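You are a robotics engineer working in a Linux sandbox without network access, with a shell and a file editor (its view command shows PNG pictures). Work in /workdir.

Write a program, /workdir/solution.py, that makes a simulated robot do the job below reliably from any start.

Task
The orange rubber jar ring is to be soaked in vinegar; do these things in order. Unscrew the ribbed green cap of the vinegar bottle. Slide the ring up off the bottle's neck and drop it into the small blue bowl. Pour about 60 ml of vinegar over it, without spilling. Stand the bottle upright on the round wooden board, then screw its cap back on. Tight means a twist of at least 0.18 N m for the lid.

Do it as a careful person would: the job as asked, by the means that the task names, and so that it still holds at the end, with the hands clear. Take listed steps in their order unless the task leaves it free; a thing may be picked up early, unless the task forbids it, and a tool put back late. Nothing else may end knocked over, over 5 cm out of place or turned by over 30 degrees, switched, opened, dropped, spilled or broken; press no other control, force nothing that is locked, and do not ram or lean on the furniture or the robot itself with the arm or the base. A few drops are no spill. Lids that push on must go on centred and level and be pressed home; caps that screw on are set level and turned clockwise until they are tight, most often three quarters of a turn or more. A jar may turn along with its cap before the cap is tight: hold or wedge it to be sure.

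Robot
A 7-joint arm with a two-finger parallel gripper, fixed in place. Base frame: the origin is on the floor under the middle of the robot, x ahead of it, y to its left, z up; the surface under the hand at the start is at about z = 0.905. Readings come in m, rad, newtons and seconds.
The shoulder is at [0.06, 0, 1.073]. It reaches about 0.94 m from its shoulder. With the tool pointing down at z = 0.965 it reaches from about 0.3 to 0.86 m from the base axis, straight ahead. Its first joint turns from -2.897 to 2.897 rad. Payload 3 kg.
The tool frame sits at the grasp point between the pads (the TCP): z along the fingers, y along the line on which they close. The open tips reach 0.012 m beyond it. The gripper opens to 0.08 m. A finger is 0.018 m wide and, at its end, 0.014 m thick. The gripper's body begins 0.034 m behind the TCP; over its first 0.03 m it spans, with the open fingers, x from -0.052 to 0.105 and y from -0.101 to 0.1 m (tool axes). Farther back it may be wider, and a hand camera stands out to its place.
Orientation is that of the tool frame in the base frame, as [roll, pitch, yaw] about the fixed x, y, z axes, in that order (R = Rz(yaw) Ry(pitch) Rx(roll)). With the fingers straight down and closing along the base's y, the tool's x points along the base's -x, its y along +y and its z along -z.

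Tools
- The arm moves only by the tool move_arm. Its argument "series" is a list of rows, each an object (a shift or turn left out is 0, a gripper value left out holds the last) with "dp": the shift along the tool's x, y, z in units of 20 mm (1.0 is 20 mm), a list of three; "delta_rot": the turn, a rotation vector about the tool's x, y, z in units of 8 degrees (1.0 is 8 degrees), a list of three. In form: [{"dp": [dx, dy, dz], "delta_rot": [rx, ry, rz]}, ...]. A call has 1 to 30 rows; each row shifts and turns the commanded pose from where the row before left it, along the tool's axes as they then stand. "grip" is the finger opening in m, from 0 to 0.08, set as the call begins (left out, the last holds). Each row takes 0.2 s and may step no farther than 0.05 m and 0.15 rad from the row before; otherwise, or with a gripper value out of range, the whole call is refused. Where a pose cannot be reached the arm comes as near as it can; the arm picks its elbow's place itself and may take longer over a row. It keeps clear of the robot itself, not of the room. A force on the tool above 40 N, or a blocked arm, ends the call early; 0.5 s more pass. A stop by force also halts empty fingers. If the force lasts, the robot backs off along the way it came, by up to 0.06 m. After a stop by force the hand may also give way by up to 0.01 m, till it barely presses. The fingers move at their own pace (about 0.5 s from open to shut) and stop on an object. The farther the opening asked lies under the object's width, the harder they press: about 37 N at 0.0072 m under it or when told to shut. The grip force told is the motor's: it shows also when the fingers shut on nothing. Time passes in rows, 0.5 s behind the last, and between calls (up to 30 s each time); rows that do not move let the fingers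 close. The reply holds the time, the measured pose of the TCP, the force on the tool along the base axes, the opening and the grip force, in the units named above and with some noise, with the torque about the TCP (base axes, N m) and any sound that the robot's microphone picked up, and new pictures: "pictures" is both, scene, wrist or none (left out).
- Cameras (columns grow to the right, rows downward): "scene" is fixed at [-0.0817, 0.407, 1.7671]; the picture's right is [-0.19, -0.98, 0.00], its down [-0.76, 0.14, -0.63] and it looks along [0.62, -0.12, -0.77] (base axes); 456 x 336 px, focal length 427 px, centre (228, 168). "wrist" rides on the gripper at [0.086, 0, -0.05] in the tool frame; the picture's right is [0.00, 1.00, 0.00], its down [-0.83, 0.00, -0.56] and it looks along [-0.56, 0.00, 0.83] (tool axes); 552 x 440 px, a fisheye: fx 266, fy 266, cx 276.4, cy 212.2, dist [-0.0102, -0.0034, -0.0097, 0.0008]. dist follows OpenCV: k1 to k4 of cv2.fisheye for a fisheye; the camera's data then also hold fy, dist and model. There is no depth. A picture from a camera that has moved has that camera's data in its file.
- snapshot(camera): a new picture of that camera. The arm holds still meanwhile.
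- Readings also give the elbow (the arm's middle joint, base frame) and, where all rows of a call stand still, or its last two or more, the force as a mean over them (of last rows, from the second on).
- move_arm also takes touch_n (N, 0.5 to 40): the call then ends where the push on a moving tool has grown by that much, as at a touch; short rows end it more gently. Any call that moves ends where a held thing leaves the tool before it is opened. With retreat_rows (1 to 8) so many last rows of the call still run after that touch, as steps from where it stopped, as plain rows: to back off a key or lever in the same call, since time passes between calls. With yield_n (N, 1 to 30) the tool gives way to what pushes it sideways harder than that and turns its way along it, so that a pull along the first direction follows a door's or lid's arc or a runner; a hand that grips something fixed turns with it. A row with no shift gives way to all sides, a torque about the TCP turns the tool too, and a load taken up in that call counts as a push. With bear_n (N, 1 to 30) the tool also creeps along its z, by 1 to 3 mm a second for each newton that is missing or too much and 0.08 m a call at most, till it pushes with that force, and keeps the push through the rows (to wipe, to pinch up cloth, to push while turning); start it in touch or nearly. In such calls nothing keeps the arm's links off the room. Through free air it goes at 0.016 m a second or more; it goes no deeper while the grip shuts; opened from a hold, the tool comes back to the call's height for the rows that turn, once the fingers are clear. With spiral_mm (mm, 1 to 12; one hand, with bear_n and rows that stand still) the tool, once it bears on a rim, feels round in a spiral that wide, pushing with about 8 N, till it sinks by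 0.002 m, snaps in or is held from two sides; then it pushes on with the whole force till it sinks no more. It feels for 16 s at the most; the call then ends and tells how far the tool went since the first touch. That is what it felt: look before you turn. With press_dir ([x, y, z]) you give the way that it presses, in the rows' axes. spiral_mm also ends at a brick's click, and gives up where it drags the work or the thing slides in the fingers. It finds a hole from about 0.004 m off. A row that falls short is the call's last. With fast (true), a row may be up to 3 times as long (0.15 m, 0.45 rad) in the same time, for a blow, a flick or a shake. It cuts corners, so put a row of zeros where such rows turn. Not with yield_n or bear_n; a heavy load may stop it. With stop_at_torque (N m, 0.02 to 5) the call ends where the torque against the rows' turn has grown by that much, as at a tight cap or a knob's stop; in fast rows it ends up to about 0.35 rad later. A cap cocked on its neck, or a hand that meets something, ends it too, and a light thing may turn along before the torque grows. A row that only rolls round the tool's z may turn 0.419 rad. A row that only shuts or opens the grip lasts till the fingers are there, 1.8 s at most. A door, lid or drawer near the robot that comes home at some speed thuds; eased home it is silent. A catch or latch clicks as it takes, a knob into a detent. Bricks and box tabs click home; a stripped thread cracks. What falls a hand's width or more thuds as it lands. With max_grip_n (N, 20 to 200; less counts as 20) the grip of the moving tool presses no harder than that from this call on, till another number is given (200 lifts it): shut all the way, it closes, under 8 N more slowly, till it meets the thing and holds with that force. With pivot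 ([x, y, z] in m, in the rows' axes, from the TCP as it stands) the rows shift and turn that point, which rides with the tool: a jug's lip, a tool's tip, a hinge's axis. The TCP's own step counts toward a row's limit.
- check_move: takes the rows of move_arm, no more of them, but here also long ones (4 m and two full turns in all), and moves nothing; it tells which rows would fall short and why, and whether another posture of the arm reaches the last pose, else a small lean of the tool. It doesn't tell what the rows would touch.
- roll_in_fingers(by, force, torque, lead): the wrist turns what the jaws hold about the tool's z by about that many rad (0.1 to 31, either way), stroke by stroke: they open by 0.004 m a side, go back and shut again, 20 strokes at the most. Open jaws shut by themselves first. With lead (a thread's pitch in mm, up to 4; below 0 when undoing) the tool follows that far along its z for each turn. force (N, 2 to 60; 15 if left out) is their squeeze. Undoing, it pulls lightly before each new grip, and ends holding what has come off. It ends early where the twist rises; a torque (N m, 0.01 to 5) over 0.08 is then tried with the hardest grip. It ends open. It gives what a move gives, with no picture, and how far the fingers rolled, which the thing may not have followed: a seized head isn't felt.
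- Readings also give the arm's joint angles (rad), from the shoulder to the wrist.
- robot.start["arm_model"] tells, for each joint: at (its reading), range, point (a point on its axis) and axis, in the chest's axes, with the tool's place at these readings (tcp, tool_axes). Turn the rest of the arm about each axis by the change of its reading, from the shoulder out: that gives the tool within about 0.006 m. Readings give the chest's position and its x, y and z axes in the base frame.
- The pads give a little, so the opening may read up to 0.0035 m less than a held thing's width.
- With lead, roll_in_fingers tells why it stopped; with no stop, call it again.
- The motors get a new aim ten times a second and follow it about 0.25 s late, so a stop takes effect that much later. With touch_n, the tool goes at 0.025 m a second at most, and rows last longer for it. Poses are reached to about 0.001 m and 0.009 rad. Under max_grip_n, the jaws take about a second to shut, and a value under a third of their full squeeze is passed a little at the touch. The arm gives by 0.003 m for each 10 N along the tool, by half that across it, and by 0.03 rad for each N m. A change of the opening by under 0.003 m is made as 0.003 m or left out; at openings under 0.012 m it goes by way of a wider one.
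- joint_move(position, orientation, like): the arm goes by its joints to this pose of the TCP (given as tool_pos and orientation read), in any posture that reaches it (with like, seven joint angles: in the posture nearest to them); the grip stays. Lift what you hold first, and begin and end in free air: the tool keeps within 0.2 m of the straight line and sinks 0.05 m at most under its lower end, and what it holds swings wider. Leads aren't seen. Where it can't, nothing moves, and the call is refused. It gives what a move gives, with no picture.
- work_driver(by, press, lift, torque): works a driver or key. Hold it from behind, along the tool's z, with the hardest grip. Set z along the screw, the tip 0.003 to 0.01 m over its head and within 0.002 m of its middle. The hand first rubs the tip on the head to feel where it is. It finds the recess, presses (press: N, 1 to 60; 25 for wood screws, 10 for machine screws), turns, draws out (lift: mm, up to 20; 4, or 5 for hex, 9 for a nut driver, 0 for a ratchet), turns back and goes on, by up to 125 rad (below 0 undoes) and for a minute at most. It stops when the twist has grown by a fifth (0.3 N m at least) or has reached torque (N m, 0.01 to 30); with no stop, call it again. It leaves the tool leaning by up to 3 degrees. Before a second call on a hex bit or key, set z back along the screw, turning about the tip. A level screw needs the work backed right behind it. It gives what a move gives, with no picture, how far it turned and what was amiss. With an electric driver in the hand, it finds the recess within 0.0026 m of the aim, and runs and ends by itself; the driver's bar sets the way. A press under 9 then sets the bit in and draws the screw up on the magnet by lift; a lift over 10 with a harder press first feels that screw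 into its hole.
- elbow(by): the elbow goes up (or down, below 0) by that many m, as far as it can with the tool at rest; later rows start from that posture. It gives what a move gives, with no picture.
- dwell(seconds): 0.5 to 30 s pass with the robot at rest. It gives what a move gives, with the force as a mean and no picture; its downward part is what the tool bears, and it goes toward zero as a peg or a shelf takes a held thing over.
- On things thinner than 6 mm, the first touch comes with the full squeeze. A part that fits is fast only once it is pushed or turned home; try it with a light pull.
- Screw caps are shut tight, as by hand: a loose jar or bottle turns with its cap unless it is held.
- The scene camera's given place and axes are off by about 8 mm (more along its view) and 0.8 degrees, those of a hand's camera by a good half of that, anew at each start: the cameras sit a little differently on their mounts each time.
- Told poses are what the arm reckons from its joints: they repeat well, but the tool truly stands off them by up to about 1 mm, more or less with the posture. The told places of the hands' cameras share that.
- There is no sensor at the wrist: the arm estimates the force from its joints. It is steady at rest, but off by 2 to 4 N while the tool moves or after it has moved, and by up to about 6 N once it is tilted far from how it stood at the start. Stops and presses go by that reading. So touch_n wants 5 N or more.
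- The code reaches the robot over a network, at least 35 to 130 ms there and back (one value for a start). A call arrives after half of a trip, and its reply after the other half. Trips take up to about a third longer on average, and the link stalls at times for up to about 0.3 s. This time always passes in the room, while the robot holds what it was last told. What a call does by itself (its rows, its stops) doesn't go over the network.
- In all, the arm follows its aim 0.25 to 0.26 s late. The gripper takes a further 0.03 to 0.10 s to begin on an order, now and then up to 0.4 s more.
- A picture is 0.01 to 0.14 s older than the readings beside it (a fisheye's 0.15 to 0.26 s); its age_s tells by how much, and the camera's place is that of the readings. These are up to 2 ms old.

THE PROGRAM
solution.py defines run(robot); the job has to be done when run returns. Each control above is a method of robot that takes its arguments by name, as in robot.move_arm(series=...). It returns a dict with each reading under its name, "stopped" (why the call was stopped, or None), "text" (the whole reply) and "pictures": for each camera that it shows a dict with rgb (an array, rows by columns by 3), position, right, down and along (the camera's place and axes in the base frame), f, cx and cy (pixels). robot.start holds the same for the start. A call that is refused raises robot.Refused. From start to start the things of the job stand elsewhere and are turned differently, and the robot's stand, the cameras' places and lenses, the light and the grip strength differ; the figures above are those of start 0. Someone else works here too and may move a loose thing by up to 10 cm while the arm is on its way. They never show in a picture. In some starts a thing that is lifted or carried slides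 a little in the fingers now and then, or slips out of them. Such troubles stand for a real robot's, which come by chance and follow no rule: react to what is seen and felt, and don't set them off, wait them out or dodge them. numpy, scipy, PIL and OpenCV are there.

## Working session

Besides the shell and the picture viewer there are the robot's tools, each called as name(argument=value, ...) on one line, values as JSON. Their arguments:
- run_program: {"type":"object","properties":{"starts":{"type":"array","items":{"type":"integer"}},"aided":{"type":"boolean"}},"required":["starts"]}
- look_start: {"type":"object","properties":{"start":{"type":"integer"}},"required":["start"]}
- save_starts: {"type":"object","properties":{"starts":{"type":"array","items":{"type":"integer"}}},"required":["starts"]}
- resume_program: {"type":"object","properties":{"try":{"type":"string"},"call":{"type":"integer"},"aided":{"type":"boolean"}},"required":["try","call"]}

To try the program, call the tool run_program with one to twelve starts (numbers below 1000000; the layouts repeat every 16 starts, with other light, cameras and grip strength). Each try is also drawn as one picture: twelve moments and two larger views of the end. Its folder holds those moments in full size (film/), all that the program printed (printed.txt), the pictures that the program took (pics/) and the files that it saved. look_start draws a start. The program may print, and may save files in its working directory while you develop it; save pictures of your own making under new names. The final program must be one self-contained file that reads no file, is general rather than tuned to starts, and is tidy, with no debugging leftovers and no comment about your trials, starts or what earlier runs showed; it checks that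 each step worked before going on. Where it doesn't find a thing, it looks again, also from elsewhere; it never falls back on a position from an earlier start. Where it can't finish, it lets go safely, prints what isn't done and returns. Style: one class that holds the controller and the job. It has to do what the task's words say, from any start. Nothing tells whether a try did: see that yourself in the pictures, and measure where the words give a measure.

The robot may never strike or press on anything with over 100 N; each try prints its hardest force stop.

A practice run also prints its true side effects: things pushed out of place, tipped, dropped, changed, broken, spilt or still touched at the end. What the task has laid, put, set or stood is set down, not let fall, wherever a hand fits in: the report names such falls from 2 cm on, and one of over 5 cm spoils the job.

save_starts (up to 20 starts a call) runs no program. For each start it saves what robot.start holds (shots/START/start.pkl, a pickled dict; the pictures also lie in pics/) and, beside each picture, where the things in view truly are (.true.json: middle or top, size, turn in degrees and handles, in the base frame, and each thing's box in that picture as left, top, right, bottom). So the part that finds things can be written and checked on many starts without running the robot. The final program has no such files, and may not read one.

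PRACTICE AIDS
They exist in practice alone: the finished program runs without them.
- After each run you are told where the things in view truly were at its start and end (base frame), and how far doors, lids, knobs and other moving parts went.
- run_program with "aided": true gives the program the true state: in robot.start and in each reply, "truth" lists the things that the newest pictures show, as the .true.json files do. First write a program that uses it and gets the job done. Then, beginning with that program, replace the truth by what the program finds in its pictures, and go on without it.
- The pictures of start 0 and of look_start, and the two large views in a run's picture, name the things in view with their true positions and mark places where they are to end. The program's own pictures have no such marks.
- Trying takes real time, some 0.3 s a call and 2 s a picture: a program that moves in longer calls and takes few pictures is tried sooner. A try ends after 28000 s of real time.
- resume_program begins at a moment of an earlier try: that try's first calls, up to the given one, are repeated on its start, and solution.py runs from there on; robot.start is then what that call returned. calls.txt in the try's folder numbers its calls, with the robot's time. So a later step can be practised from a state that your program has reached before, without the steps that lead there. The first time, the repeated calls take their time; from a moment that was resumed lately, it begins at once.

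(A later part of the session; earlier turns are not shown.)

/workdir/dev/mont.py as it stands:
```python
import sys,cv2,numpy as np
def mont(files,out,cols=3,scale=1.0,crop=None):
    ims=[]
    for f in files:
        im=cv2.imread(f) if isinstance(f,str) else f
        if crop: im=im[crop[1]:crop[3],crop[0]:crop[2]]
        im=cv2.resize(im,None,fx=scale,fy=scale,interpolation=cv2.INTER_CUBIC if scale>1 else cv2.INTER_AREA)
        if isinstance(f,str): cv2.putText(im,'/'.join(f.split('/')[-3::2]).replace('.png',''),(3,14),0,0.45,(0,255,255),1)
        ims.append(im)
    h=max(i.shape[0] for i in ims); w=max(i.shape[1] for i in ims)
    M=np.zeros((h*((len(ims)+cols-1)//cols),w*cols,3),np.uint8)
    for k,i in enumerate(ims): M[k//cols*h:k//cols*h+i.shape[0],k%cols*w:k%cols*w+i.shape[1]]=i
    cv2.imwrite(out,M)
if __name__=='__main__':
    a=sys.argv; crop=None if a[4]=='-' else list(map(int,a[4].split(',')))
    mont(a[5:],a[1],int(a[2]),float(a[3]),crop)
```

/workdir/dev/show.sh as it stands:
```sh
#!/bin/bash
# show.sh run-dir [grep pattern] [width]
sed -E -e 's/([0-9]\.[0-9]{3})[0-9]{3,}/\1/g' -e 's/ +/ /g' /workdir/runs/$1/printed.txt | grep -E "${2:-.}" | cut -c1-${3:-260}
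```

run_program(starts=[32,34,35,38,39,46], aided=true)

```text
start 32: the program ran to its end; ended at 98 s after 56 calls; force stops 1, the hardest at 40 N; side effects: vinegar bottle/cap is still touched; picture: runs/016_start32/film.png
truly, at the start (base frame, m): condiment bottle middle [0.482, 0.576, 1.021], turned -107.0 degrees; rubber jar seal middle [0.482, 0.576, 1.077], turned -107.0 degrees; small bowl middle [0.363, 0.515, 0.938], turned -133.0 degrees; round cheese board middle [0.537, 0.178, 0.912], turned 72.0 degrees; lid middle [0.482, 0.576, 1.132], turned -107.0 degrees
truly, at the end (base frame, m): condiment bottle middle [0.483, 0.574, 1.021], turned -99.0 degrees; rubber jar seal middle [0.483, 0.574, 1.078], turned -99.0 degrees; small bowl middle [0.363, 0.515, 0.938], turned -133.0 degrees; round cheese board middle [0.537, 0.178, 0.912], turned 72.0 degrees; lid middle [0.556, 0.414, 0.918], turned -106.0 degrees; bar chair middle [0.397, 0.256, 0.434], turned 126.0 degrees
.0015] | p [0.4848 0.5767 1.1356] F [-3.0, -0.6, 30.2] w 0.0307 29.2 con[0.485, 0.576, 1.022] y-99 t1 lid[0.488, 0.578, 1.136] y-62 t1 rub[0.486, 0.577, 1.078] y-99 t1
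[49] 89.3s lift test 0.533 0.065 | p [0.4919 0.5611 1.1646] F [-1.3, -0.6, -0.5] w 0.0307 29.3 con[0.483, 0.574, 1.021] y-99 t0 lid[0.495, 0.562, 1.165] y-62 t3 rub[0.483, 0.574, 1.078] y-99 t0
[50] 90.5s >> park_cap [ 0.56  0.41  0.48  1.23 -0.19  1.54 -2.46] | p [0.4685 0.529  1.1945] F [-1.0, 0.1, -2.3] w 0.0307 28.9 con[0.483, 0.574, 1.021] y-99 t0 lid[0.471, 0.53, 1.195] y-62 t3 rub[0.483, 0.574, 1.078] y-99 t0
   [55] move_arm stopped in row 1: the force on the tool changed by as much as was asked; the commanded pose now lies on the row's line, as far along as the tool got
[55] 97.4s parked [ 0.0001 -0.0006 -0.002 ] | p [0.5491 0.4054 0.9171] F [-1.1, -2.5, 0.3] w 0.0307 28.9 con[0.483, 0.574, 1.021] y-99 t0 lid[0.552, 0.404, 0.917] y-106 t3 rub[0.483, 0.574, 1.078] y-99 t0
   [56] move_arm stopped in row 1: the force on the tool passed its limit at 40 N (the readings are from after the stop); the commanded pose is now the measured one
[56] 98.2s !!RAISED park_cap RuntimeError('the arm was stopped: stopped in row 1: the force on the tool passed its limit at 40 N (the readings are from after the stop); the commanded pose is now the measured one') | p [0.5484 0.406  0.9171] F [-0.8, -0.7, -1.1] w 0.0506 0.1 con[0.483, 0.574, 1.021] y-99 t0 lid[0.556, 0.414, 0.918] y-106 t4 rub[0.483, 0.574, 1.078] y-99 t0
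Traceback (most recent call last):
  File "solution.py", line 1181, in run
    _run(spy)
    ~~~~^^^^^
  File "solution.py", line 1089, in run
    Job(robot).work()
    ~~~~~~~~~~~~~~~^^
  File "solution.py", line 1082, in work
    self.uncap()
    ~~~~~~~~~~^^
  File "solution.py", line 886, in uncap
    self.park_cap()
    ~~~~~~~~~~~~~^^
  File "solution.py", line 1146, in outer
    return inner(self, *a, **k)
  File "solution.py", line 876, in park_cap
    self.grip(0.06)
    ~~~~~~~~~^^^^^^
  File "solution.py", line 199, in grip
    self.follow([self.aim], grip=opening)
    ~~~~~~~~~~~^^^^^^^^^^^^^^^^^^^^^^^^^^
  File "solution.py", line 178, in follow
    raise RuntimeError(f'the arm was stopped: {stop}')
RuntimeError: the arm was stopped: stopped in row 1: the force on the tool passed its limit at 40 N (the readings are from after the stop); the commanded pose is now the measured one
cpu 9
.
.
.
.
.
.
.
.
.
.
.
.
.
.
.
.
.
.
.
.
.
.
.
.
.
.
.
.
.
.
.
.
.
.
.
.
.
.
.
.
.
.
.
.
.

start 34: the program ran to its end; ended at 286 s after 194 calls; force stops 0; side effects: vinegar bottle/cap is still touched; picture: runs/016_start34/film.png
truly, at the start (base frame, m): condiment bottle middle [0.493, 0.317, 1.021], turned 171.0 degrees; rubber jar seal middle [0.493, 0.317, 1.077], turned 171.0 degrees; small bowl middle [0.357, 0.422, 0.938], turned 109.0 degrees; round cheese board middle [0.721, 0.356, 0.912], turned 54.0 degrees; lid middle [0.493, 0.317, 1.132], turned 171.0 degrees
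truly, at the end (base frame, m): condiment bottle middle [0.721, 0.35, 1.035], turned 154.0 degrees; small bowl middle [0.357, 0.422, 0.938], turned 109.0 degrees; round cheese board middle [0.721, 0.357, 0.912], turned 54.0 degrees; lid middle [0.721, 0.352, 1.161], turned -41.0 degrees
t bottle n1 reach 0.015 score 1.09 err [0.8 2.6] [0.7218 0.3536 0.9182]
   [171] spot board n1 reach 0.015 score 1.25 err [0.8 0.9] [0.7218 0.3579 0.9042]
[171] 248.3s >> recap [0.08 0.37 0.04 1.61 1.62 1.44 1.15] | p [0.7188 0.268  1.2228] F [0.1, 1.9, -3.0] w 0.0799 0.1 con[0.721, 0.351, 1.035] y154 t0 lid[0.567, 0.136, 0.914] y-168 t0 rub[0.357, 0.423, 0.913] y167 t0
[171] 248.3s >> fetch_cap [0.08 0.37 0.04 1.61 1.62 1.44 1.15] | p [0.7188 0.268  1.2228] F [0.1, 1.9, -3.0] w 0.0799 0.1 con[0.721, 0.351, 1.035] y154 t0 lid[0.567, 0.136, 0.914] y-168 t0 rub[0.357, 0.423, 0.913] y167 t0
   lean [ 18. 180. 100.]
   [174] spot cap n1 reach 0.015 score 1.53 err [4.5 3.2] [0.5715 0.1392 0.9042]
   sight cap [-0.3  1.2]
   [176] spot cap n1 reach 0.015 score 1.39 err [-4.5  6. ] [0.5625 0.142  0.9042]
   sight cap [-0.2  1.2]
   aimed cap [-0.2  1.3]
   [185] spot bottle n1 reach 0.015 score 1.36 err [ 5.2 -1.6] [0.7262 0.3494 0.9182]
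   sight bottle [ 5.3 -1.5]
   [187] spot bottle n1 reach 0.015 score 1.42 err [0.6 4.9] [0.7216 0.3559 0.9182]
   sight bottle [0.6 5.2]
   aimed bottle [0.1 0.9]
   [192] move_arm stopped in row 1: the force on the tool changed by as much as was asked; the commanded pose now lies on the row's line, as far along as the tool got
[192] 281.3s touched [ 0.0004 -0.0004  0.0159] | p [0.7215 0.3515 1.1687] F [-0.5, 1.5, -0.4] w 0.031 32.5 con[0.721, 0.351, 1.035] y154 t0 lid[0.722, 0.352, 1.161] y-41 t0 rub[0.357, 0.423, 0.913] y167 t0
[193] 283.5s seated [-0.     -0.0009  0.0156] | p [0.7211 0.351  1.1684] F [-0.7, 1.9, 10.5] w 0.031 32.8 con[0.721, 0.35, 1.035] y154 t0 lid[0.721, 0.351, 1.161] y-41 t0 rub[0.357, 0.423, 0.913] y167 t0
[194] 285.5s !!RAISED recap RuntimeError('the cap did not go over the neck') | p [0.7212 0.351  1.1686] F [-1.3, 2.4, 2.1] w 0.031 32.4 con[0.721, 0.35, 1.035] y154 t0 lid[0.721, 0.352, 1.161] y-41 t0 rub[0.357, 0.423, 0.913] y167 t0
Traceback (most recent call last):
  File "solution.py", line 1181, in run
    _run(spy)
    ~~~~^^^^^
  File "solution.py", line 1089, in run
    Job(robot).work()
    ~~~~~~~~~~~~~~~^^
  File "solution.py", line 1086, in work
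    self.recap()
    ~~~~~~~~~~^^
  File "solution.py", line 1146, in outer
    return inner(self, *a, **k)
  File "solution.py", line 909, in recap
    raise RuntimeError('the cap did not go over the neck')
RuntimeError: the cap did not go over the neck
cpu 13
.
.
.
.
.
.
.
.
.
.
.
.
.
.
.
.
.
.
.
.
.
.
.
.
.
.
.
.
.
.
.
.
.
.
.
.
.
.
.
.
.
.
.
.
.

start 35: the program ran to its end; ended at 154 s after 98 calls; force stops 0; side effects: none; picture: runs/016_start35/film.png
truly, at the start (base frame, m): condiment bottle middle [0.547, 0.622, 1.021], turned 172.0 degrees; rubber jar seal middle [0.547, 0.622, 1.077], turned 172.0 degrees; small bowl middle [0.397, 0.52, 0.938], turned -109.0 degrees; round cheese board middle [0.751, 0.421, 0.912], turned 7.0 degrees
truly, at the end (base frame, m): condiment bottle middle [0.542, 0.621, 1.021], turned -154.0 degrees; rubber jar seal middle [0.542, 0.621, 1.078], turned -146.0 degrees; small bowl middle [0.327, 0.522, 0.938], turned -111.0 degrees; round cheese board middle [0.751, 0.421, 0.912], turned 7.0 degrees; lid middle [0.518, 0.332, 0.914], turned 78.0 degrees
2.26 err [-0.9 -0.5] [0.5411 0.6205 0.9055]
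   [81] spot bottle n1 reach 0.015 score 2.47 err [-0.1 -0.3] [0.5419 0.6207 0.9055]
   [83] spot bottle n1 reach 0.015 score 2.61 err [-1.  -0.5] [0.541  0.6205 0.9055]
[87] 139.8s ring up | p [0.5414 0.6205 1.1268] F [-2.1, 3.6, -1.0] w 0.0551 26.5 con[0.542, 0.621, 1.021] y-154 t0 lid[0.518, 0.332, 0.914] y78 t0 rub[0.542, 0.62, 1.127] y-154 t0
   [88] move_arm stopped in row 6: the held thing left the tool; the commanded pose is now the measured one
[89] 142.0s ring up | p [0.5416 0.6202 1.1504] F [-1.9, 2.4, -2.0] w 0.0388 0.1 con[0.542, 0.621, 1.021] y-154 t0 lid[0.518, 0.332, 0.914] y78 t0 rub[0.542, 0.621, 1.08] y-146 t4
[90] 143.6s ring up | p [0.5413 0.6206 1.2082] F [-2.1, 2.2, -1.0] w 0.0388 0.1 con[0.542, 0.621, 1.021] y-154 t0 lid[0.518, 0.332, 0.914] y78 t0 rub[0.542, 0.621, 1.078] y-146 t4
[91] 144.5s >> drop_ring [ 1.02  0.47  0.09  1.5  -1.82  1.13 -1.13] | p [0.5411 0.6204 1.2087] F [-2.5, 2.3, -0.8] w 0.0388 0.1 con[0.542, 0.621, 1.021] y-154 t0 lid[0.518, 0.332, 0.914] y78 t0 rub[0.542, 0.621, 1.078] y-146 t4
   [94] spot bowl n1 reach 0.015 score 1.80 err [-1.1 -0.7] [0.3959 0.5193 0.9055]
   [95] !!MOVED small bowl [0.397, 0.52, 0.938] -> [0.337, 0.522, 0.938]
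   [96] !!MOVED small bowl [0.337, 0.522, 0.938] -> [0.327, 0.522, 0.938]
   [98] spot bowl n1 reach 0.015 score 0.27 err [58.8 -0. ] [0.3858 0.522  0.9055]
   [98] spot bowl n1 reach 0.130 score 1.85 err [-0.9 -0.5] [0.3261 0.5215 0.9055]
[98] 153.6s !!RAISED drop_ring RuntimeError('the bowl is no longer where it was') | p [0.367  0.5268 1.1261] F [-2.1, 0.8, -1.7] w 0.0796 0.0 con[0.542, 0.621, 1.021] y-154 t0 lid[0.518, 0.332, 0.914] y78 t0 rub[0.542, 0.621, 1.078] y-146 t4
Traceback (most recent call last):
  File "solution.py", line 1181, in run
    _run(spy)
    ~~~~^^^^^
  File "solution.py", line 1089, in run
    Job(robot).work()
    ~~~~~~~~~~~~~~~^^
  File "solution.py", line 1083, in work
    self.move_ring()
    ~~~~~~~~~~~~~~^^
  File "solution.py", line 958, in move_ring
    self.drop_ring()
    ~~~~~~~~~~~~~~^^
  File "solution.py", line 1146, in outer
    return inner(self, *a, **k)
  File "solution.py", line 951, in drop_ring
    picture = self.check_still('bowl')
  File "solution.py", line 722, in check_still
    raise RuntimeError(f'the {name} is no longer where it was')
RuntimeError: the bowl is no longer where it was
cpu 11
.
.
.
.
.
.
.
.
.
.
.
.
.
.
.
.
.
.
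.
.
.
.
.
.
.
.
.
.
.
.
.
.
.
.
.
.
.
.
.
.
.
.
.
.
.

start 38: the program ran to its end; ended at 342 s after 234 calls; force stops 0; side effects: none; picture: runs/016_start38/film.png
truly, at the start (base frame, m): condiment bottle middle [0.491, 0.613, 1.021], turned 8.0 degrees; rubber jar seal middle [0.491, 0.613, 1.077], turned 8.0 degrees; small bowl middle [0.473, 0.408, 0.938], turned 11.0 degrees; round cheese board middle [0.77, 0.36, 0.912], turned -23.0 degrees
truly, at the end (base frame, m): condiment bottle middle [0.769, 0.362, 1.035], turned -103.0 degrees; rubber jar seal middle [0.466, 0.413, 0.918], turned -2.0 degrees; small bowl middle [0.473, 0.408, 0.938], turned 11.0 degrees; round cheese board middle [0.77, 0.36, 0.912], turned -25.0 degrees; lid middle [0.769, 0.362, 1.146], turned 61.0 degrees
.1553] F [0.6, -1.0, 28.4] w 0.0308 35.0 con[0.764, 0.362, 1.035] y19 t0 lid[0.764, 0.362, 1.148] y-35 t0 rub[0.466, 0.413, 0.918] y-2 t10
[200] 291.9s twist 160.0 0.243 [-0.0006 -0.0001  0.0011] | p [0.7636 0.3619 1.1549] F [-0.2, -3.1, 28.6] w 0.0308 34.8 con[0.764, 0.362, 1.035] y19 t0 lid[0.764, 0.362, 1.148] y-61 t0 rub[0.466, 0.413, 0.918] y-2 t10
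[208] 303.5s twist 186.667 0.059 [-0.0012  0.0001  0.    ] | p [0.7637 0.3621 1.1538] F [2.9, -2.7, 28.5] w 0.0308 35.3 con[0.764, 0.362, 1.035] y19 t0 lid[0.763, 0.362, 1.147] y-88 t0 rub[0.466, 0.413, 0.918] y-2 t10
[209] 305.0s twist 213.333 0.177 [-0.001   0.0001 -0.0003] | p [0.7639 0.3621 1.1535] F [2.2, -1.6, 28.3] w 0.0308 34.7 con[0.764, 0.362, 1.035] y19 t0 lid[0.763, 0.362, 1.147] y-115 t0 rub[0.466, 0.413, 0.918] y-2 t10
[210] 306.6s twist 240.0 0.239 [-0.0002 -0.0003 -0.0004] | p [0.7647 0.3617 1.1534] F [-0.3, -1.0, 29.5] w 0.0308 35.3 con[0.764, 0.362, 1.035] y19 t0 lid[0.764, 0.362, 1.147] y-141 t0 rub[0.466, 0.413, 0.918] y-2 t10
[217] 317.5s twist 266.667 0.235 [-0.0015  0.0005 -0.0003] | p [0.7652 0.3626 1.1535] F [2.4, -0.1, 29.0] w 0.0308 34.9 con[0.764, 0.362, 1.035] y18 t0 lid[0.764, 0.362, 1.146] y-167 t0 rub[0.466, 0.413, 0.918] y-2 t10
[218] 319.1s twist 293.333 0.533 [-0.0016  0.0013 -0.0006] | p [0.7651 0.3634 1.1532] F [1.7, -0.6, 30.1] w 0.0308 35.2 con[0.764, 0.363, 1.035] y3 t0 lid[0.764, 0.363, 1.146] y167 t0 rub[0.466, 0.413, 0.918] y-2 t10
[219] 320.6s twist 320.0 0.504 [ 0.0008 -0.001  -0.0007] | p [0.7675 0.3611 1.1531] F [-0.1, 0.0, 32.0] w 0.0308 35.4 con[0.766, 0.362, 1.035] y-23 t0 lid[0.766, 0.362, 1.146] y141 t0 rub[0.466, 0.413, 0.918] y-2 t10
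[227] 332.3s twist 346.667 0.591 [-0.0014 -0.0006 -0.0013] | p [0.7674 0.3604 1.1525] F [2.1, -0.8, 29.6] w 0.0308 34.7 con[0.767, 0.36, 1.035] y-50 t0 lid[0.767, 0.36, 1.146] y114 t0 rub[0.466, 0.413, 0.918] y-2 t10
[228] 333.9s twist 373.333 0.462 [-0.0004  0.0009 -0.0015] | p [0.7684 0.3619 1.1523] F [-0.4, -0.5, 30.4] w 0.0308 35.1 con[0.768, 0.362, 1.035] y-76 t0 lid[0.768, 0.362, 1.146] y88 t0 rub[0.466, 0.413, 0.918] y-2 t10
[229] 335.6s twist 400.0 0.19 [ 0.0001  0.0004 -0.0017] | p [0.7689 0.3614 1.1521] F [-0.4, -1.8, 31.4] w 0.0308 34.8 con[0.769, 0.362, 1.035] y-102 t0 lid[0.769, 0.362, 1.146] y62 t0 rub[0.466, 0.413, 0.918] y-2 t10
   [234] spot bottle n1 reach 0.015 score 1.60 err [-0.6  1.3] [0.7684 0.3633 0.9183]
cpu 13
.
.
.
.
.
.
.
.
.
.
.
.
.
.
.
.
.
.
.
.
.
.
.
.
.
.
.
.
.
.
.
.
.
.
.
.
.
.
.
.
.
.
.
.
.

start 39: the program ran to its end; ended at 255 s after 179 calls; force stops 0; side effects: vinegar bottle/cap is still touched; picture: runs/016_start39/film.png
truly, at the start (base frame, m): condiment bottle middle [0.622, 0.069, 1.021], turned 131.0 degrees; rubber jar seal middle [0.622, 0.069, 1.077], turned 131.0 degrees; small bowl middle [0.699, 0.221, 0.938], turned 53.0 degrees; round cheese board middle [0.733, -0.294, 0.912], turned -7.0 degrees; lid middle [0.622, 0.069, 1.132], turned 131.0 degrees
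truly, at the end (base frame, m): condiment bottle middle [0.73, -0.289, 1.035], turned 95.0 degrees; rubber jar seal middle [0.73, -0.29, 1.093], turned 98.0 degrees; small bowl middle [0.699, 0.221, 0.938], turned 53.0 degrees; round cheese board middle [0.733, -0.294, 0.912], turned -7.0 degrees; lid middle [0.731, -0.288, 1.161], turned 81.0 degrees; tall vase middle [0.488, -0.573, 1.055], turned 135.0 degrees; lilac bunch middle [0.476, -0.552, 1.231], turned 135.0 degrees
9 0.1] [ 0.7309 -0.2889  0.9199]
   [157] spot board n1 reach 0.015 score 1.29 err [-1.   1.6] [ 0.732  -0.2924  0.9059]
[157] 218.1s >> recap [ 0.05  0.17 -0.12  1.88 -1.72  1.25 -1.06] | p [ 0.7059 -0.2077  1.2247] F [-0.1, -0.4, -1.1] w 0.08 0.1 con[0.73, -0.289, 1.035] y95 t0 lid[0.579, -0.111, 0.914] y132 t0 rub[0.73, -0.29, 1.093] y98 t13
[157] 218.1s >> fetch_cap [ 0.05  0.17 -0.12  1.88 -1.72  1.25 -1.06] | p [ 0.7059 -0.2077  1.2247] F [-0.1, -0.4, -1.1] w 0.08 0.1 con[0.73, -0.289, 1.035] y95 t0 lid[0.579, -0.111, 0.914] y132 t0 rub[0.73, -0.29, 1.093] y98 t13
   lean [ 18. 180. 130.]
   [161] spot cap n1 reach 0.015 score 1.60 err [-3.   0.9] [ 0.576  -0.1101  0.9059]
   sight cap [ 0.6 -0.5]
   [163] spot cap n1 reach 0.015 score 1.60 err [-0.3  3.5] [ 0.5787 -0.1075  0.9059]
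   sight cap [-0.3 -0.6]
   aimed cap [-0.2 -0.2]
   [171] spot bottle n1 reach 0.015 score 1.53 err [ 0.7 -3. ] [ 0.7307 -0.292   0.9199]
   sight bottle [ 0.4 -2.7]
   [173] spot bottle n1 reach 0.015 score 1.53 err [3.4 3. ] [ 0.7334 -0.286   0.9199]
   sight bottle [3.1 3. ]
   aimed bottle [0.7 1. ]
   [177] move_arm stopped in row 1: the force on the tool changed by as much as was asked; the commanded pose now lies on the row's line, as far along as the tool got
[177] 250.6s touched [-0.      0.0001  0.0149] | p [ 0.7307 -0.2879  1.1695] F [0.7, 2.0, 1.6] w 0.0307 32.8 con[0.73, -0.289, 1.035] y95 t0 lid[0.731, -0.288, 1.161] y81 t0 rub[0.73, -0.29, 1.093] y98 t13
[178] 252.7s seated [-0.0003 -0.0001  0.0147] | p [ 0.7304 -0.2881  1.1693] F [0.8, 2.3, 9.2] w 0.0307 32.4 con[0.73, -0.289, 1.035] y95 t0 lid[0.731, -0.288, 1.161] y81 t0 rub[0.73, -0.291, 1.093] y98 t13
[179] 254.7s !!RAISED recap RuntimeError('the cap did not go over the neck') | p [ 0.7304 -0.2879  1.1694] F [1.0, 2.0, 2.7] w 0.0307 31.6 con[0.73, -0.289, 1.035] y95 t0 lid[0.731, -0.288, 1.161] y81 t0 rub[0.73, -0.29, 1.093] y98 t12
Traceback (most recent call last):
  File "solution.py", line 1181, in run
    _run(spy)
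    ~~~~^^^^^
  File "solution.py", line 1089, in run
    Job(robot).work()
    ~~~~~~~~~~~~~~~^^
  File "solution.py", line 1086, in work
    self.recap()
    ~~~~~~~~~~^^
  File "solution.py", line 1146, in outer
    return inner(self, *a, **k)
  File "solution.py", line 909, in recap
    raise RuntimeError('the cap did not go over the neck')
RuntimeError: the cap did not go over the neck
cpu 13
.
.
.
.
.
.
.
.
.
.
.
.
.
.
.
.
.
.
.
.
.
.
.
.
.
.
.
.
.
.
.
.
.
.
.
.
.
.
.
.
.
.
.
.
.

start 46: the program ran to its end; ended at 331 s after 244 calls; force stops 0; side effects: none; picture: runs/016_start46/film.png
truly, at the start (base frame, m): condiment bottle middle [0.514, 0.368, 1.021], turned 21.0 degrees; rubber jar seal middle [0.514, 0.368, 1.077], turned 21.0 degrees; small bowl middle [0.503, 0.643, 0.938], turned 53.0 degrees; round cheese board middle [0.679, 0.286, 0.912], turned 29.0 degrees; lid middle [0.514, 0.368, 1.132], turned 21.0 degrees
truly, at the end (base frame, m): condiment bottle middle [0.677, 0.288, 1.035], turned -119.0 degrees; small bowl middle [0.503, 0.643, 0.938], turned 53.0 degrees; round cheese board middle [0.679, 0.286, 0.912], turned 28.0 degrees; lid middle [0.677, 0.288, 1.146], turned 130.0 degrees
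p [0.6747 0.2884 1.155 ] F [-0.3, 0.0, 11.8] w 0.0303 44.0 con[0.675, 0.289, 1.035] y9 t0 lid[0.675, 0.289, 1.149] y102 t0 rub[0.496, 0.642, 0.918] y68 t9
[223] 299.3s twist 100.0 0.071 [ 0.0003 -0.0002  0.0023] | p [0.6755 0.2883 1.1547] F [-1.1, 1.7, 11.9] w 0.0303 44.3 con[0.675, 0.289, 1.035] y9 t0 lid[0.675, 0.289, 1.148] y69 t0 rub[0.496, 0.642, 0.918] y68 t9
[224] 301.0s twist 133.333 0.04 [-0.0001 -0.      0.0018] | p [0.6751 0.2885 1.1542] F [-1.8, 1.6, 29.5] w 0.0303 44.3 con[0.675, 0.289, 1.035] y9 t0 lid[0.675, 0.289, 1.148] y36 t0 rub[0.496, 0.642, 0.918] y68 t9
[225] 302.8s twist 166.667 -0.147 [ 0.0003 -0.0002  0.0014] | p [0.6755 0.2883 1.1538] F [-2.7, 1.1, 30.6] w 0.0303 43.6 con[0.675, 0.289, 1.035] y9 t0 lid[0.676, 0.288, 1.147] y3 t0 rub[0.496, 0.642, 0.918] y68 t9
[226] 304.5s twist 200.0 -0.015 [ 0.0002 -0.0001  0.001 ] | p [0.6754 0.2884 1.1534] F [-0.3, 1.4, 31.2] w 0.0303 44.3 con[0.676, 0.289, 1.035] y9 t0 lid[0.676, 0.288, 1.147] y-31 t0 rub[0.496, 0.642, 0.918] y68 t9
[234] 316.1s twist 233.333 -0.078 [-0.0006 -0.0003  0.001 ] | p [0.6753 0.2879 1.1534] F [-0.5, -0.3, 31.1] w 0.0303 44.1 con[0.675, 0.289, 1.035] y9 t0 lid[0.675, 0.289, 1.147] y-63 t0 rub[0.496, 0.642, 0.918] y68 t9
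[235] 317.8s twist 266.667 0.302 [-0.0005  0.0003  0.0008] | p [0.6754 0.2885 1.1532] F [-1.1, -1.0, 30.1] w 0.0303 44.2 con[0.675, 0.289, 1.035] y8 t0 lid[0.675, 0.289, 1.146] y-96 t0 rub[0.496, 0.642, 0.918] y68 t9
[236] 319.6s twist 300.0 0.223 [ 0.0004 -0.0002  0.0005] | p [0.6763 0.288  1.1529] F [-0.3, -0.2, 30.4] w 0.0306 44.3 con[0.677, 0.289, 1.035] y-18 t0 lid[0.676, 0.289, 1.146] y-130 t0 rub[0.496, 0.642, 0.918] y68 t9
[237] 321.3s twist 333.333 0.291 [ 0.     -0.0002  0.0005] | p [0.6759 0.288  1.1529] F [0.4, 0.5, 30.4] w 0.0303 44.0 con[0.676, 0.289, 1.035] y-52 t0 lid[0.676, 0.289, 1.146] y-163 t0 rub[0.496, 0.642, 0.918] y68 t9
[238] 323.1s twist 366.667 0.254 [ 0.0003 -0.0003  0.0004] | p [0.6762 0.2879 1.1528] F [-0.3, 0.1, 29.2] w 0.0303 44.5 con[0.677, 0.288, 1.035] y-85 t0 lid[0.677, 0.288, 1.146] y163 t0 rub[0.496, 0.642, 0.918] y68 t9
[239] 324.8s twist 400.0 0.237 [ 0.0006 -0.0012  0.0001] | p [0.6765 0.287  1.1525] F [0.0, 0.9, 33.5] w 0.0303 44.0 con[0.677, 0.287, 1.035] y-118 t0 lid[0.677, 0.287, 1.146] y130 t0 rub[0.496, 0.642, 0.918] y68 t9
   [244] spot bottle n1 reach 0.015 score 1.60 err [ 1.9 -0.6] [0.6789 0.2874 0.9199]
cpu 13
.
.
.
.
.
.
.
.
.
.
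.
.
.
.
.
.
.
.
.
.
.
.
.
.
.
.
.
.
.
.
.
.
.
.
.
.
.
.
.
.
.
.
.
.
.
```

```bash
cd /workdir; sed -i "s/print('cpu %.0f' % _time.process_time() + '\\\\n.' \* 45)/print('cpu %.0f' % _time.process_time() + ' ' * 1900 + '.')/" src/z_dev.py; tail -2 src/z_dev.py; dev/show.sh 016_start32 . 250 | head -48; python3 dev/mont.py /tmp/a.png 3 1 - $(ls runs/016_start32/pics/*wrist.png | tail -n 5); ls runs/016_start32/film
```

```text
        pickle.dump(spy.calls, open('calls.pkl', 'wb')); pickle.dump(spy.notes, open('notes.pkl', 'wb'))
        print('cpu %.0f' % _time.process_time() + ' ' * 1900 + '.')
[0] 0.0s >> survey [ 0.8 -0.28 0.04 1.86 0.01 1.56 0.84] | p [0.3662 0.351 1.2699] F [0.0, 0.0, 0.0] w 0.08 0.0 con[0.482, 0.576, 1.021] y-107 t0 lid[0.482, 0.576, 1.132] y-107 t0 rub[0.482, 0.576, 1.077] y-107 t0
 [0] spot bottle n1 reach 0.600 score 1.72 err [-20.7 8. ] [0.4613 0.584 0.905 ]
 [0] spot bowl n1 reach 0.600 score 1.70 err [-23.7 11. ] [0.3393 0.526 0.905 ]
 [0] spot board n1 reach 0.600 score 1.88 err [-21.3 13.8] [0.5157 0.1918 0.905 ]
 [18] spot bottle n9 reach 0.550 score 1.94 err [-1.7 -2.3] [0.4803 0.5737 0.9046]
 [18] spot bowl n9 reach 0.550 score 2.01 err [-0.3 -1.3] [0.3627 0.5137 0.9046]
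 [18] spot board n9 reach 0.550 score 2.23 err [-0.2 1.6] [0.5368 0.1796 0.9046]
[18] 29.1s >> unscrew [ 0.63 -0.02 0.02 1.63 0.49 1.72 -1.92] | p [0.402 0.3918 1.2653] F [-1.5, 1.7, -0.7] w 0.08 0.1 con[0.482, 0.576, 1.021] y-107 t0 lid[0.482, 0.576, 1.132] y-107 t0 rub[0.482, 0.576, 1.077] y-107 t0
 lean [ 0. 0. 200.]
 [21] spot bottle n1 reach 0.015 score 1.85 err [ 0.4 -0.5] [0.4824 0.5755 0.9046]
 sight bottle [-0.6 -0.6]
 [23] spot bottle n1 reach 0.015 score 1.93 err [0.7 0.1] [0.4827 0.5761 0.9046]
 sight bottle [0.3 0.4]
 aimed bottle [0.6 0.1]
[28] 54.9s twist 33.333 -0.071 [-0.0004 -0.0004 -0.001 ] | p [0.4822 0.5757 1.1361] F [-1.3, -1.6, 30.1] w 0.0307 29.4 con[0.482, 0.575, 1.021] y-103 t0 lid[0.482, 0.575, 1.133] y-74 t0 rub[0.482, 0.575, 1.078] y-103 t0
[29] 56.7s twist 66.667 -0.067 [-0.0003 0.0003 -0.0006] | p [0.4823 0.5764 1.1365] F [-2.9, -2.0, 29.7] w 0.0307 28.7 con[0.482, 0.575, 1.022] y-103 t0 lid[0.482, 0.575, 1.133] y-41 t0 rub[0.482, 0.575, 1.078] y-103 t0
[30] 58.4s twist 100.0 -0.039 [-0.001 0. -0.0003] | p [0.4816 0.5761 1.1368] F [-2.6, -2.4, 29.6] w 0.0307 29.1 con[0.482, 0.575, 1.021] y-103 t0 lid[0.482, 0.575, 1.134] y-7 t0 rub[0.482, 0.575, 1.078] y-103 t0
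[31] 60.2s twist 133.333 -0.045 [-0.0012 -0.0003 0.0001] | p [0.4814 0.5758 1.1372] F [-6.1, -2.9, 29.9] w 0.0307 28.4 con[0.482, 0.575, 1.022] y-103 t0 lid[0.482, 0.575, 1.134] y26 t0 rub[0.482, 0.575, 1.078] y-103 t0
[32] 62.0s twist 166.667 -0.078 [-0.0008 -0.0003 0.0006] | p [0.4818 0.5758 1.1377] F [-4.8, -3.6, 30.4] w 0.0307 28.9 con[0.483, 0.575, 1.022] y-102 t0 lid[0.483, 0.576, 1.134] y60 t0 rub[0.483, 0.575, 1.078] y-102 t0
[33] 63.7s twist 200.0 0.051 [ 0.0012 -0.0002 0.001 ] | p [0.4838 0.5759 1.1381] F [-4.1, -2.7, 29.4] w 0.0307 28.9 con[0.483, 0.576, 1.022] y-102 t1 lid[0.485, 0.576, 1.135] y93 t1 rub[0.484, 0.576, 1.078] y-102 t1
[40] 74.6s twist 233.333 -0.139 [-0.0006 0.0003 0.0022] | p [0.4847 0.5769 1.1393] F [-1.1, 2.3, 31.2] w 0.0309 29.0 con[0.482, 0.576, 1.021] y-102 t0 lid[0.482, 0.575, 1.135] y126 t0 rub[0.482, 0.575, 1.078] y-102 t0
[41] 76.4s twist 266.667 -0.038 [-0.0014 0.0012 0.0024] | p [0.4839 0.5778 1.1395] F [-2.9, 4.0, 31.0] w 0.0309 29.1 con[0.483, 0.575, 1.022] y-102 t0 lid[0.483, 0.575, 1.135] y160 t0 rub[0.483, 0.575, 1.078] y-102 t0
[42] 78.6s twist 300.0 -0.103 [ 0.0002 -0.0001 -0.0016] | p [0.4855 0.5765 1.1355] F [-3.5, 1.6, 24.5] w 0.0306 29.1 con[0.484, 0.575, 1.022] y-101 t1 lid[0.487, 0.574, 1.136] y-162 t1 rub[0.485, 0.575, 1.078] y-101 t1
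[43] 80.4s twist 333.333 0.011 [-0.0007 0.0004 -0.0018] | p [0.4846 0.577 1.1353] F [-4.2, 0.2, 30.3] w 0.0306 29.4 con[0.485, 0.575, 1.022] y-101 t1 lid[0.487, 0.575, 1.136] y-129 t1 rub[0.486, 0.575, 1.078] y-101 t1
[44] 82.2s twist 366.667 0.115 [ 0.0003 0.0001 -0.0018] | p [0.4856 0.5767 1.1353] F [-4.1, 0.3, 29.0] w 0.0307 28.9 con[0.485, 0.575, 1.022] y-100 t1 lid[0.488, 0.576, 1.136] y-95 t1 rub[0.487, 0.576, 1.078] y-100 t1
[45] 83.9s twist 400.0 -0.185 [-0.0005 0.0001 -0.0015] | p [0.4848 0.5767 1.1356] F [-3.0, -0.6, 30.2] w 0.0307 29.2 con[0.485, 0.576, 1.022] y-99 t1 lid[0.488, 0.578, 1.136] y-62 t1 rub[0.486, 0.577, 1.078] y-99 t1
[49] 89.3s lift test 0.533 0.065 | p [0.4919 0.5611 1.1646] F [-1.3, -0.6, -0.5] w 0.0307 29.3 con[0.483, 0.574, 1.021] y-99 t0 lid[0.495, 0.562, 1.165] y-62 t3 rub[0.483, 0.574, 1.078] y-99 t0
[50] 90.5s >> park_cap [ 0.56 0.41 0.48 1.23 -0.19 1.54 -2.46] | p [0.4685 0.529 1.1945] F [-1.0, 0.1, -2.3] w 0.0307 28.9 con[0.483, 0.574, 1.021] y-99 t0 lid[0.471, 0.53, 1.195] y-62 t3 rub[0.483, 0.574, 1.078] y-99 t0
 [55] move_arm stopped in row 1: the force on the tool changed by as much as was asked; the commanded pose now lies on the row's line, as far along as the tool got
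[55] 97.4s parked [ 0.0001 -0.0006 -0.002 ] | p [0.5491 0.4054 0.9171] F [-1.1, -2.5, 0.3] w 0.0307 28.9 con[0.483, 0.574, 1.021] y-99 t0 lid[0.552, 0.404, 0.917] y-106 t3 rub[0.483, 0.574, 1.078] y-99 t0
 [56] move_arm stopped in row 1: the force on the tool passed its limit at 40 N (the readings are from after the stop); the commanded pose is now the measured one
[56] 98.2s !!RAISED park_cap RuntimeError('the arm was stopped: stopped in row 1: the force on the tool passed its limit at 40 N (the readings are from after the stop); the commanded pose is now the measured one') | p [0.5484 0.406 0.9171] F [-0.8, -
Traceback (most recent call last):
 File "solution.py", line 1181, in run
 _run(spy)
 ~~~~^^^^^
 File "solution.py", line 1089, in run
 Job(robot).work()
 ~~~~~~~~~~~~~~~^^
 File "solution.py", line 1082, in work
 self.uncap()
 ~~~~~~~~~~^^
 File "solution.py", line 886, in uncap
 self.park_cap()
 ~~~~~~~~~~~~~^^
 File "solution.py", line 1146, in outer
 return inner(self, *a, **k)
 File "solution.py", line 876, in park_cap
00_0s.png
01_6s.png
02_18s.png
03_24s.png
04_37s.png
05_47s.png
06_58s.png
07_64s.png
08_76s.png
09_82s.png
10_94s.png
11_98s.png
```

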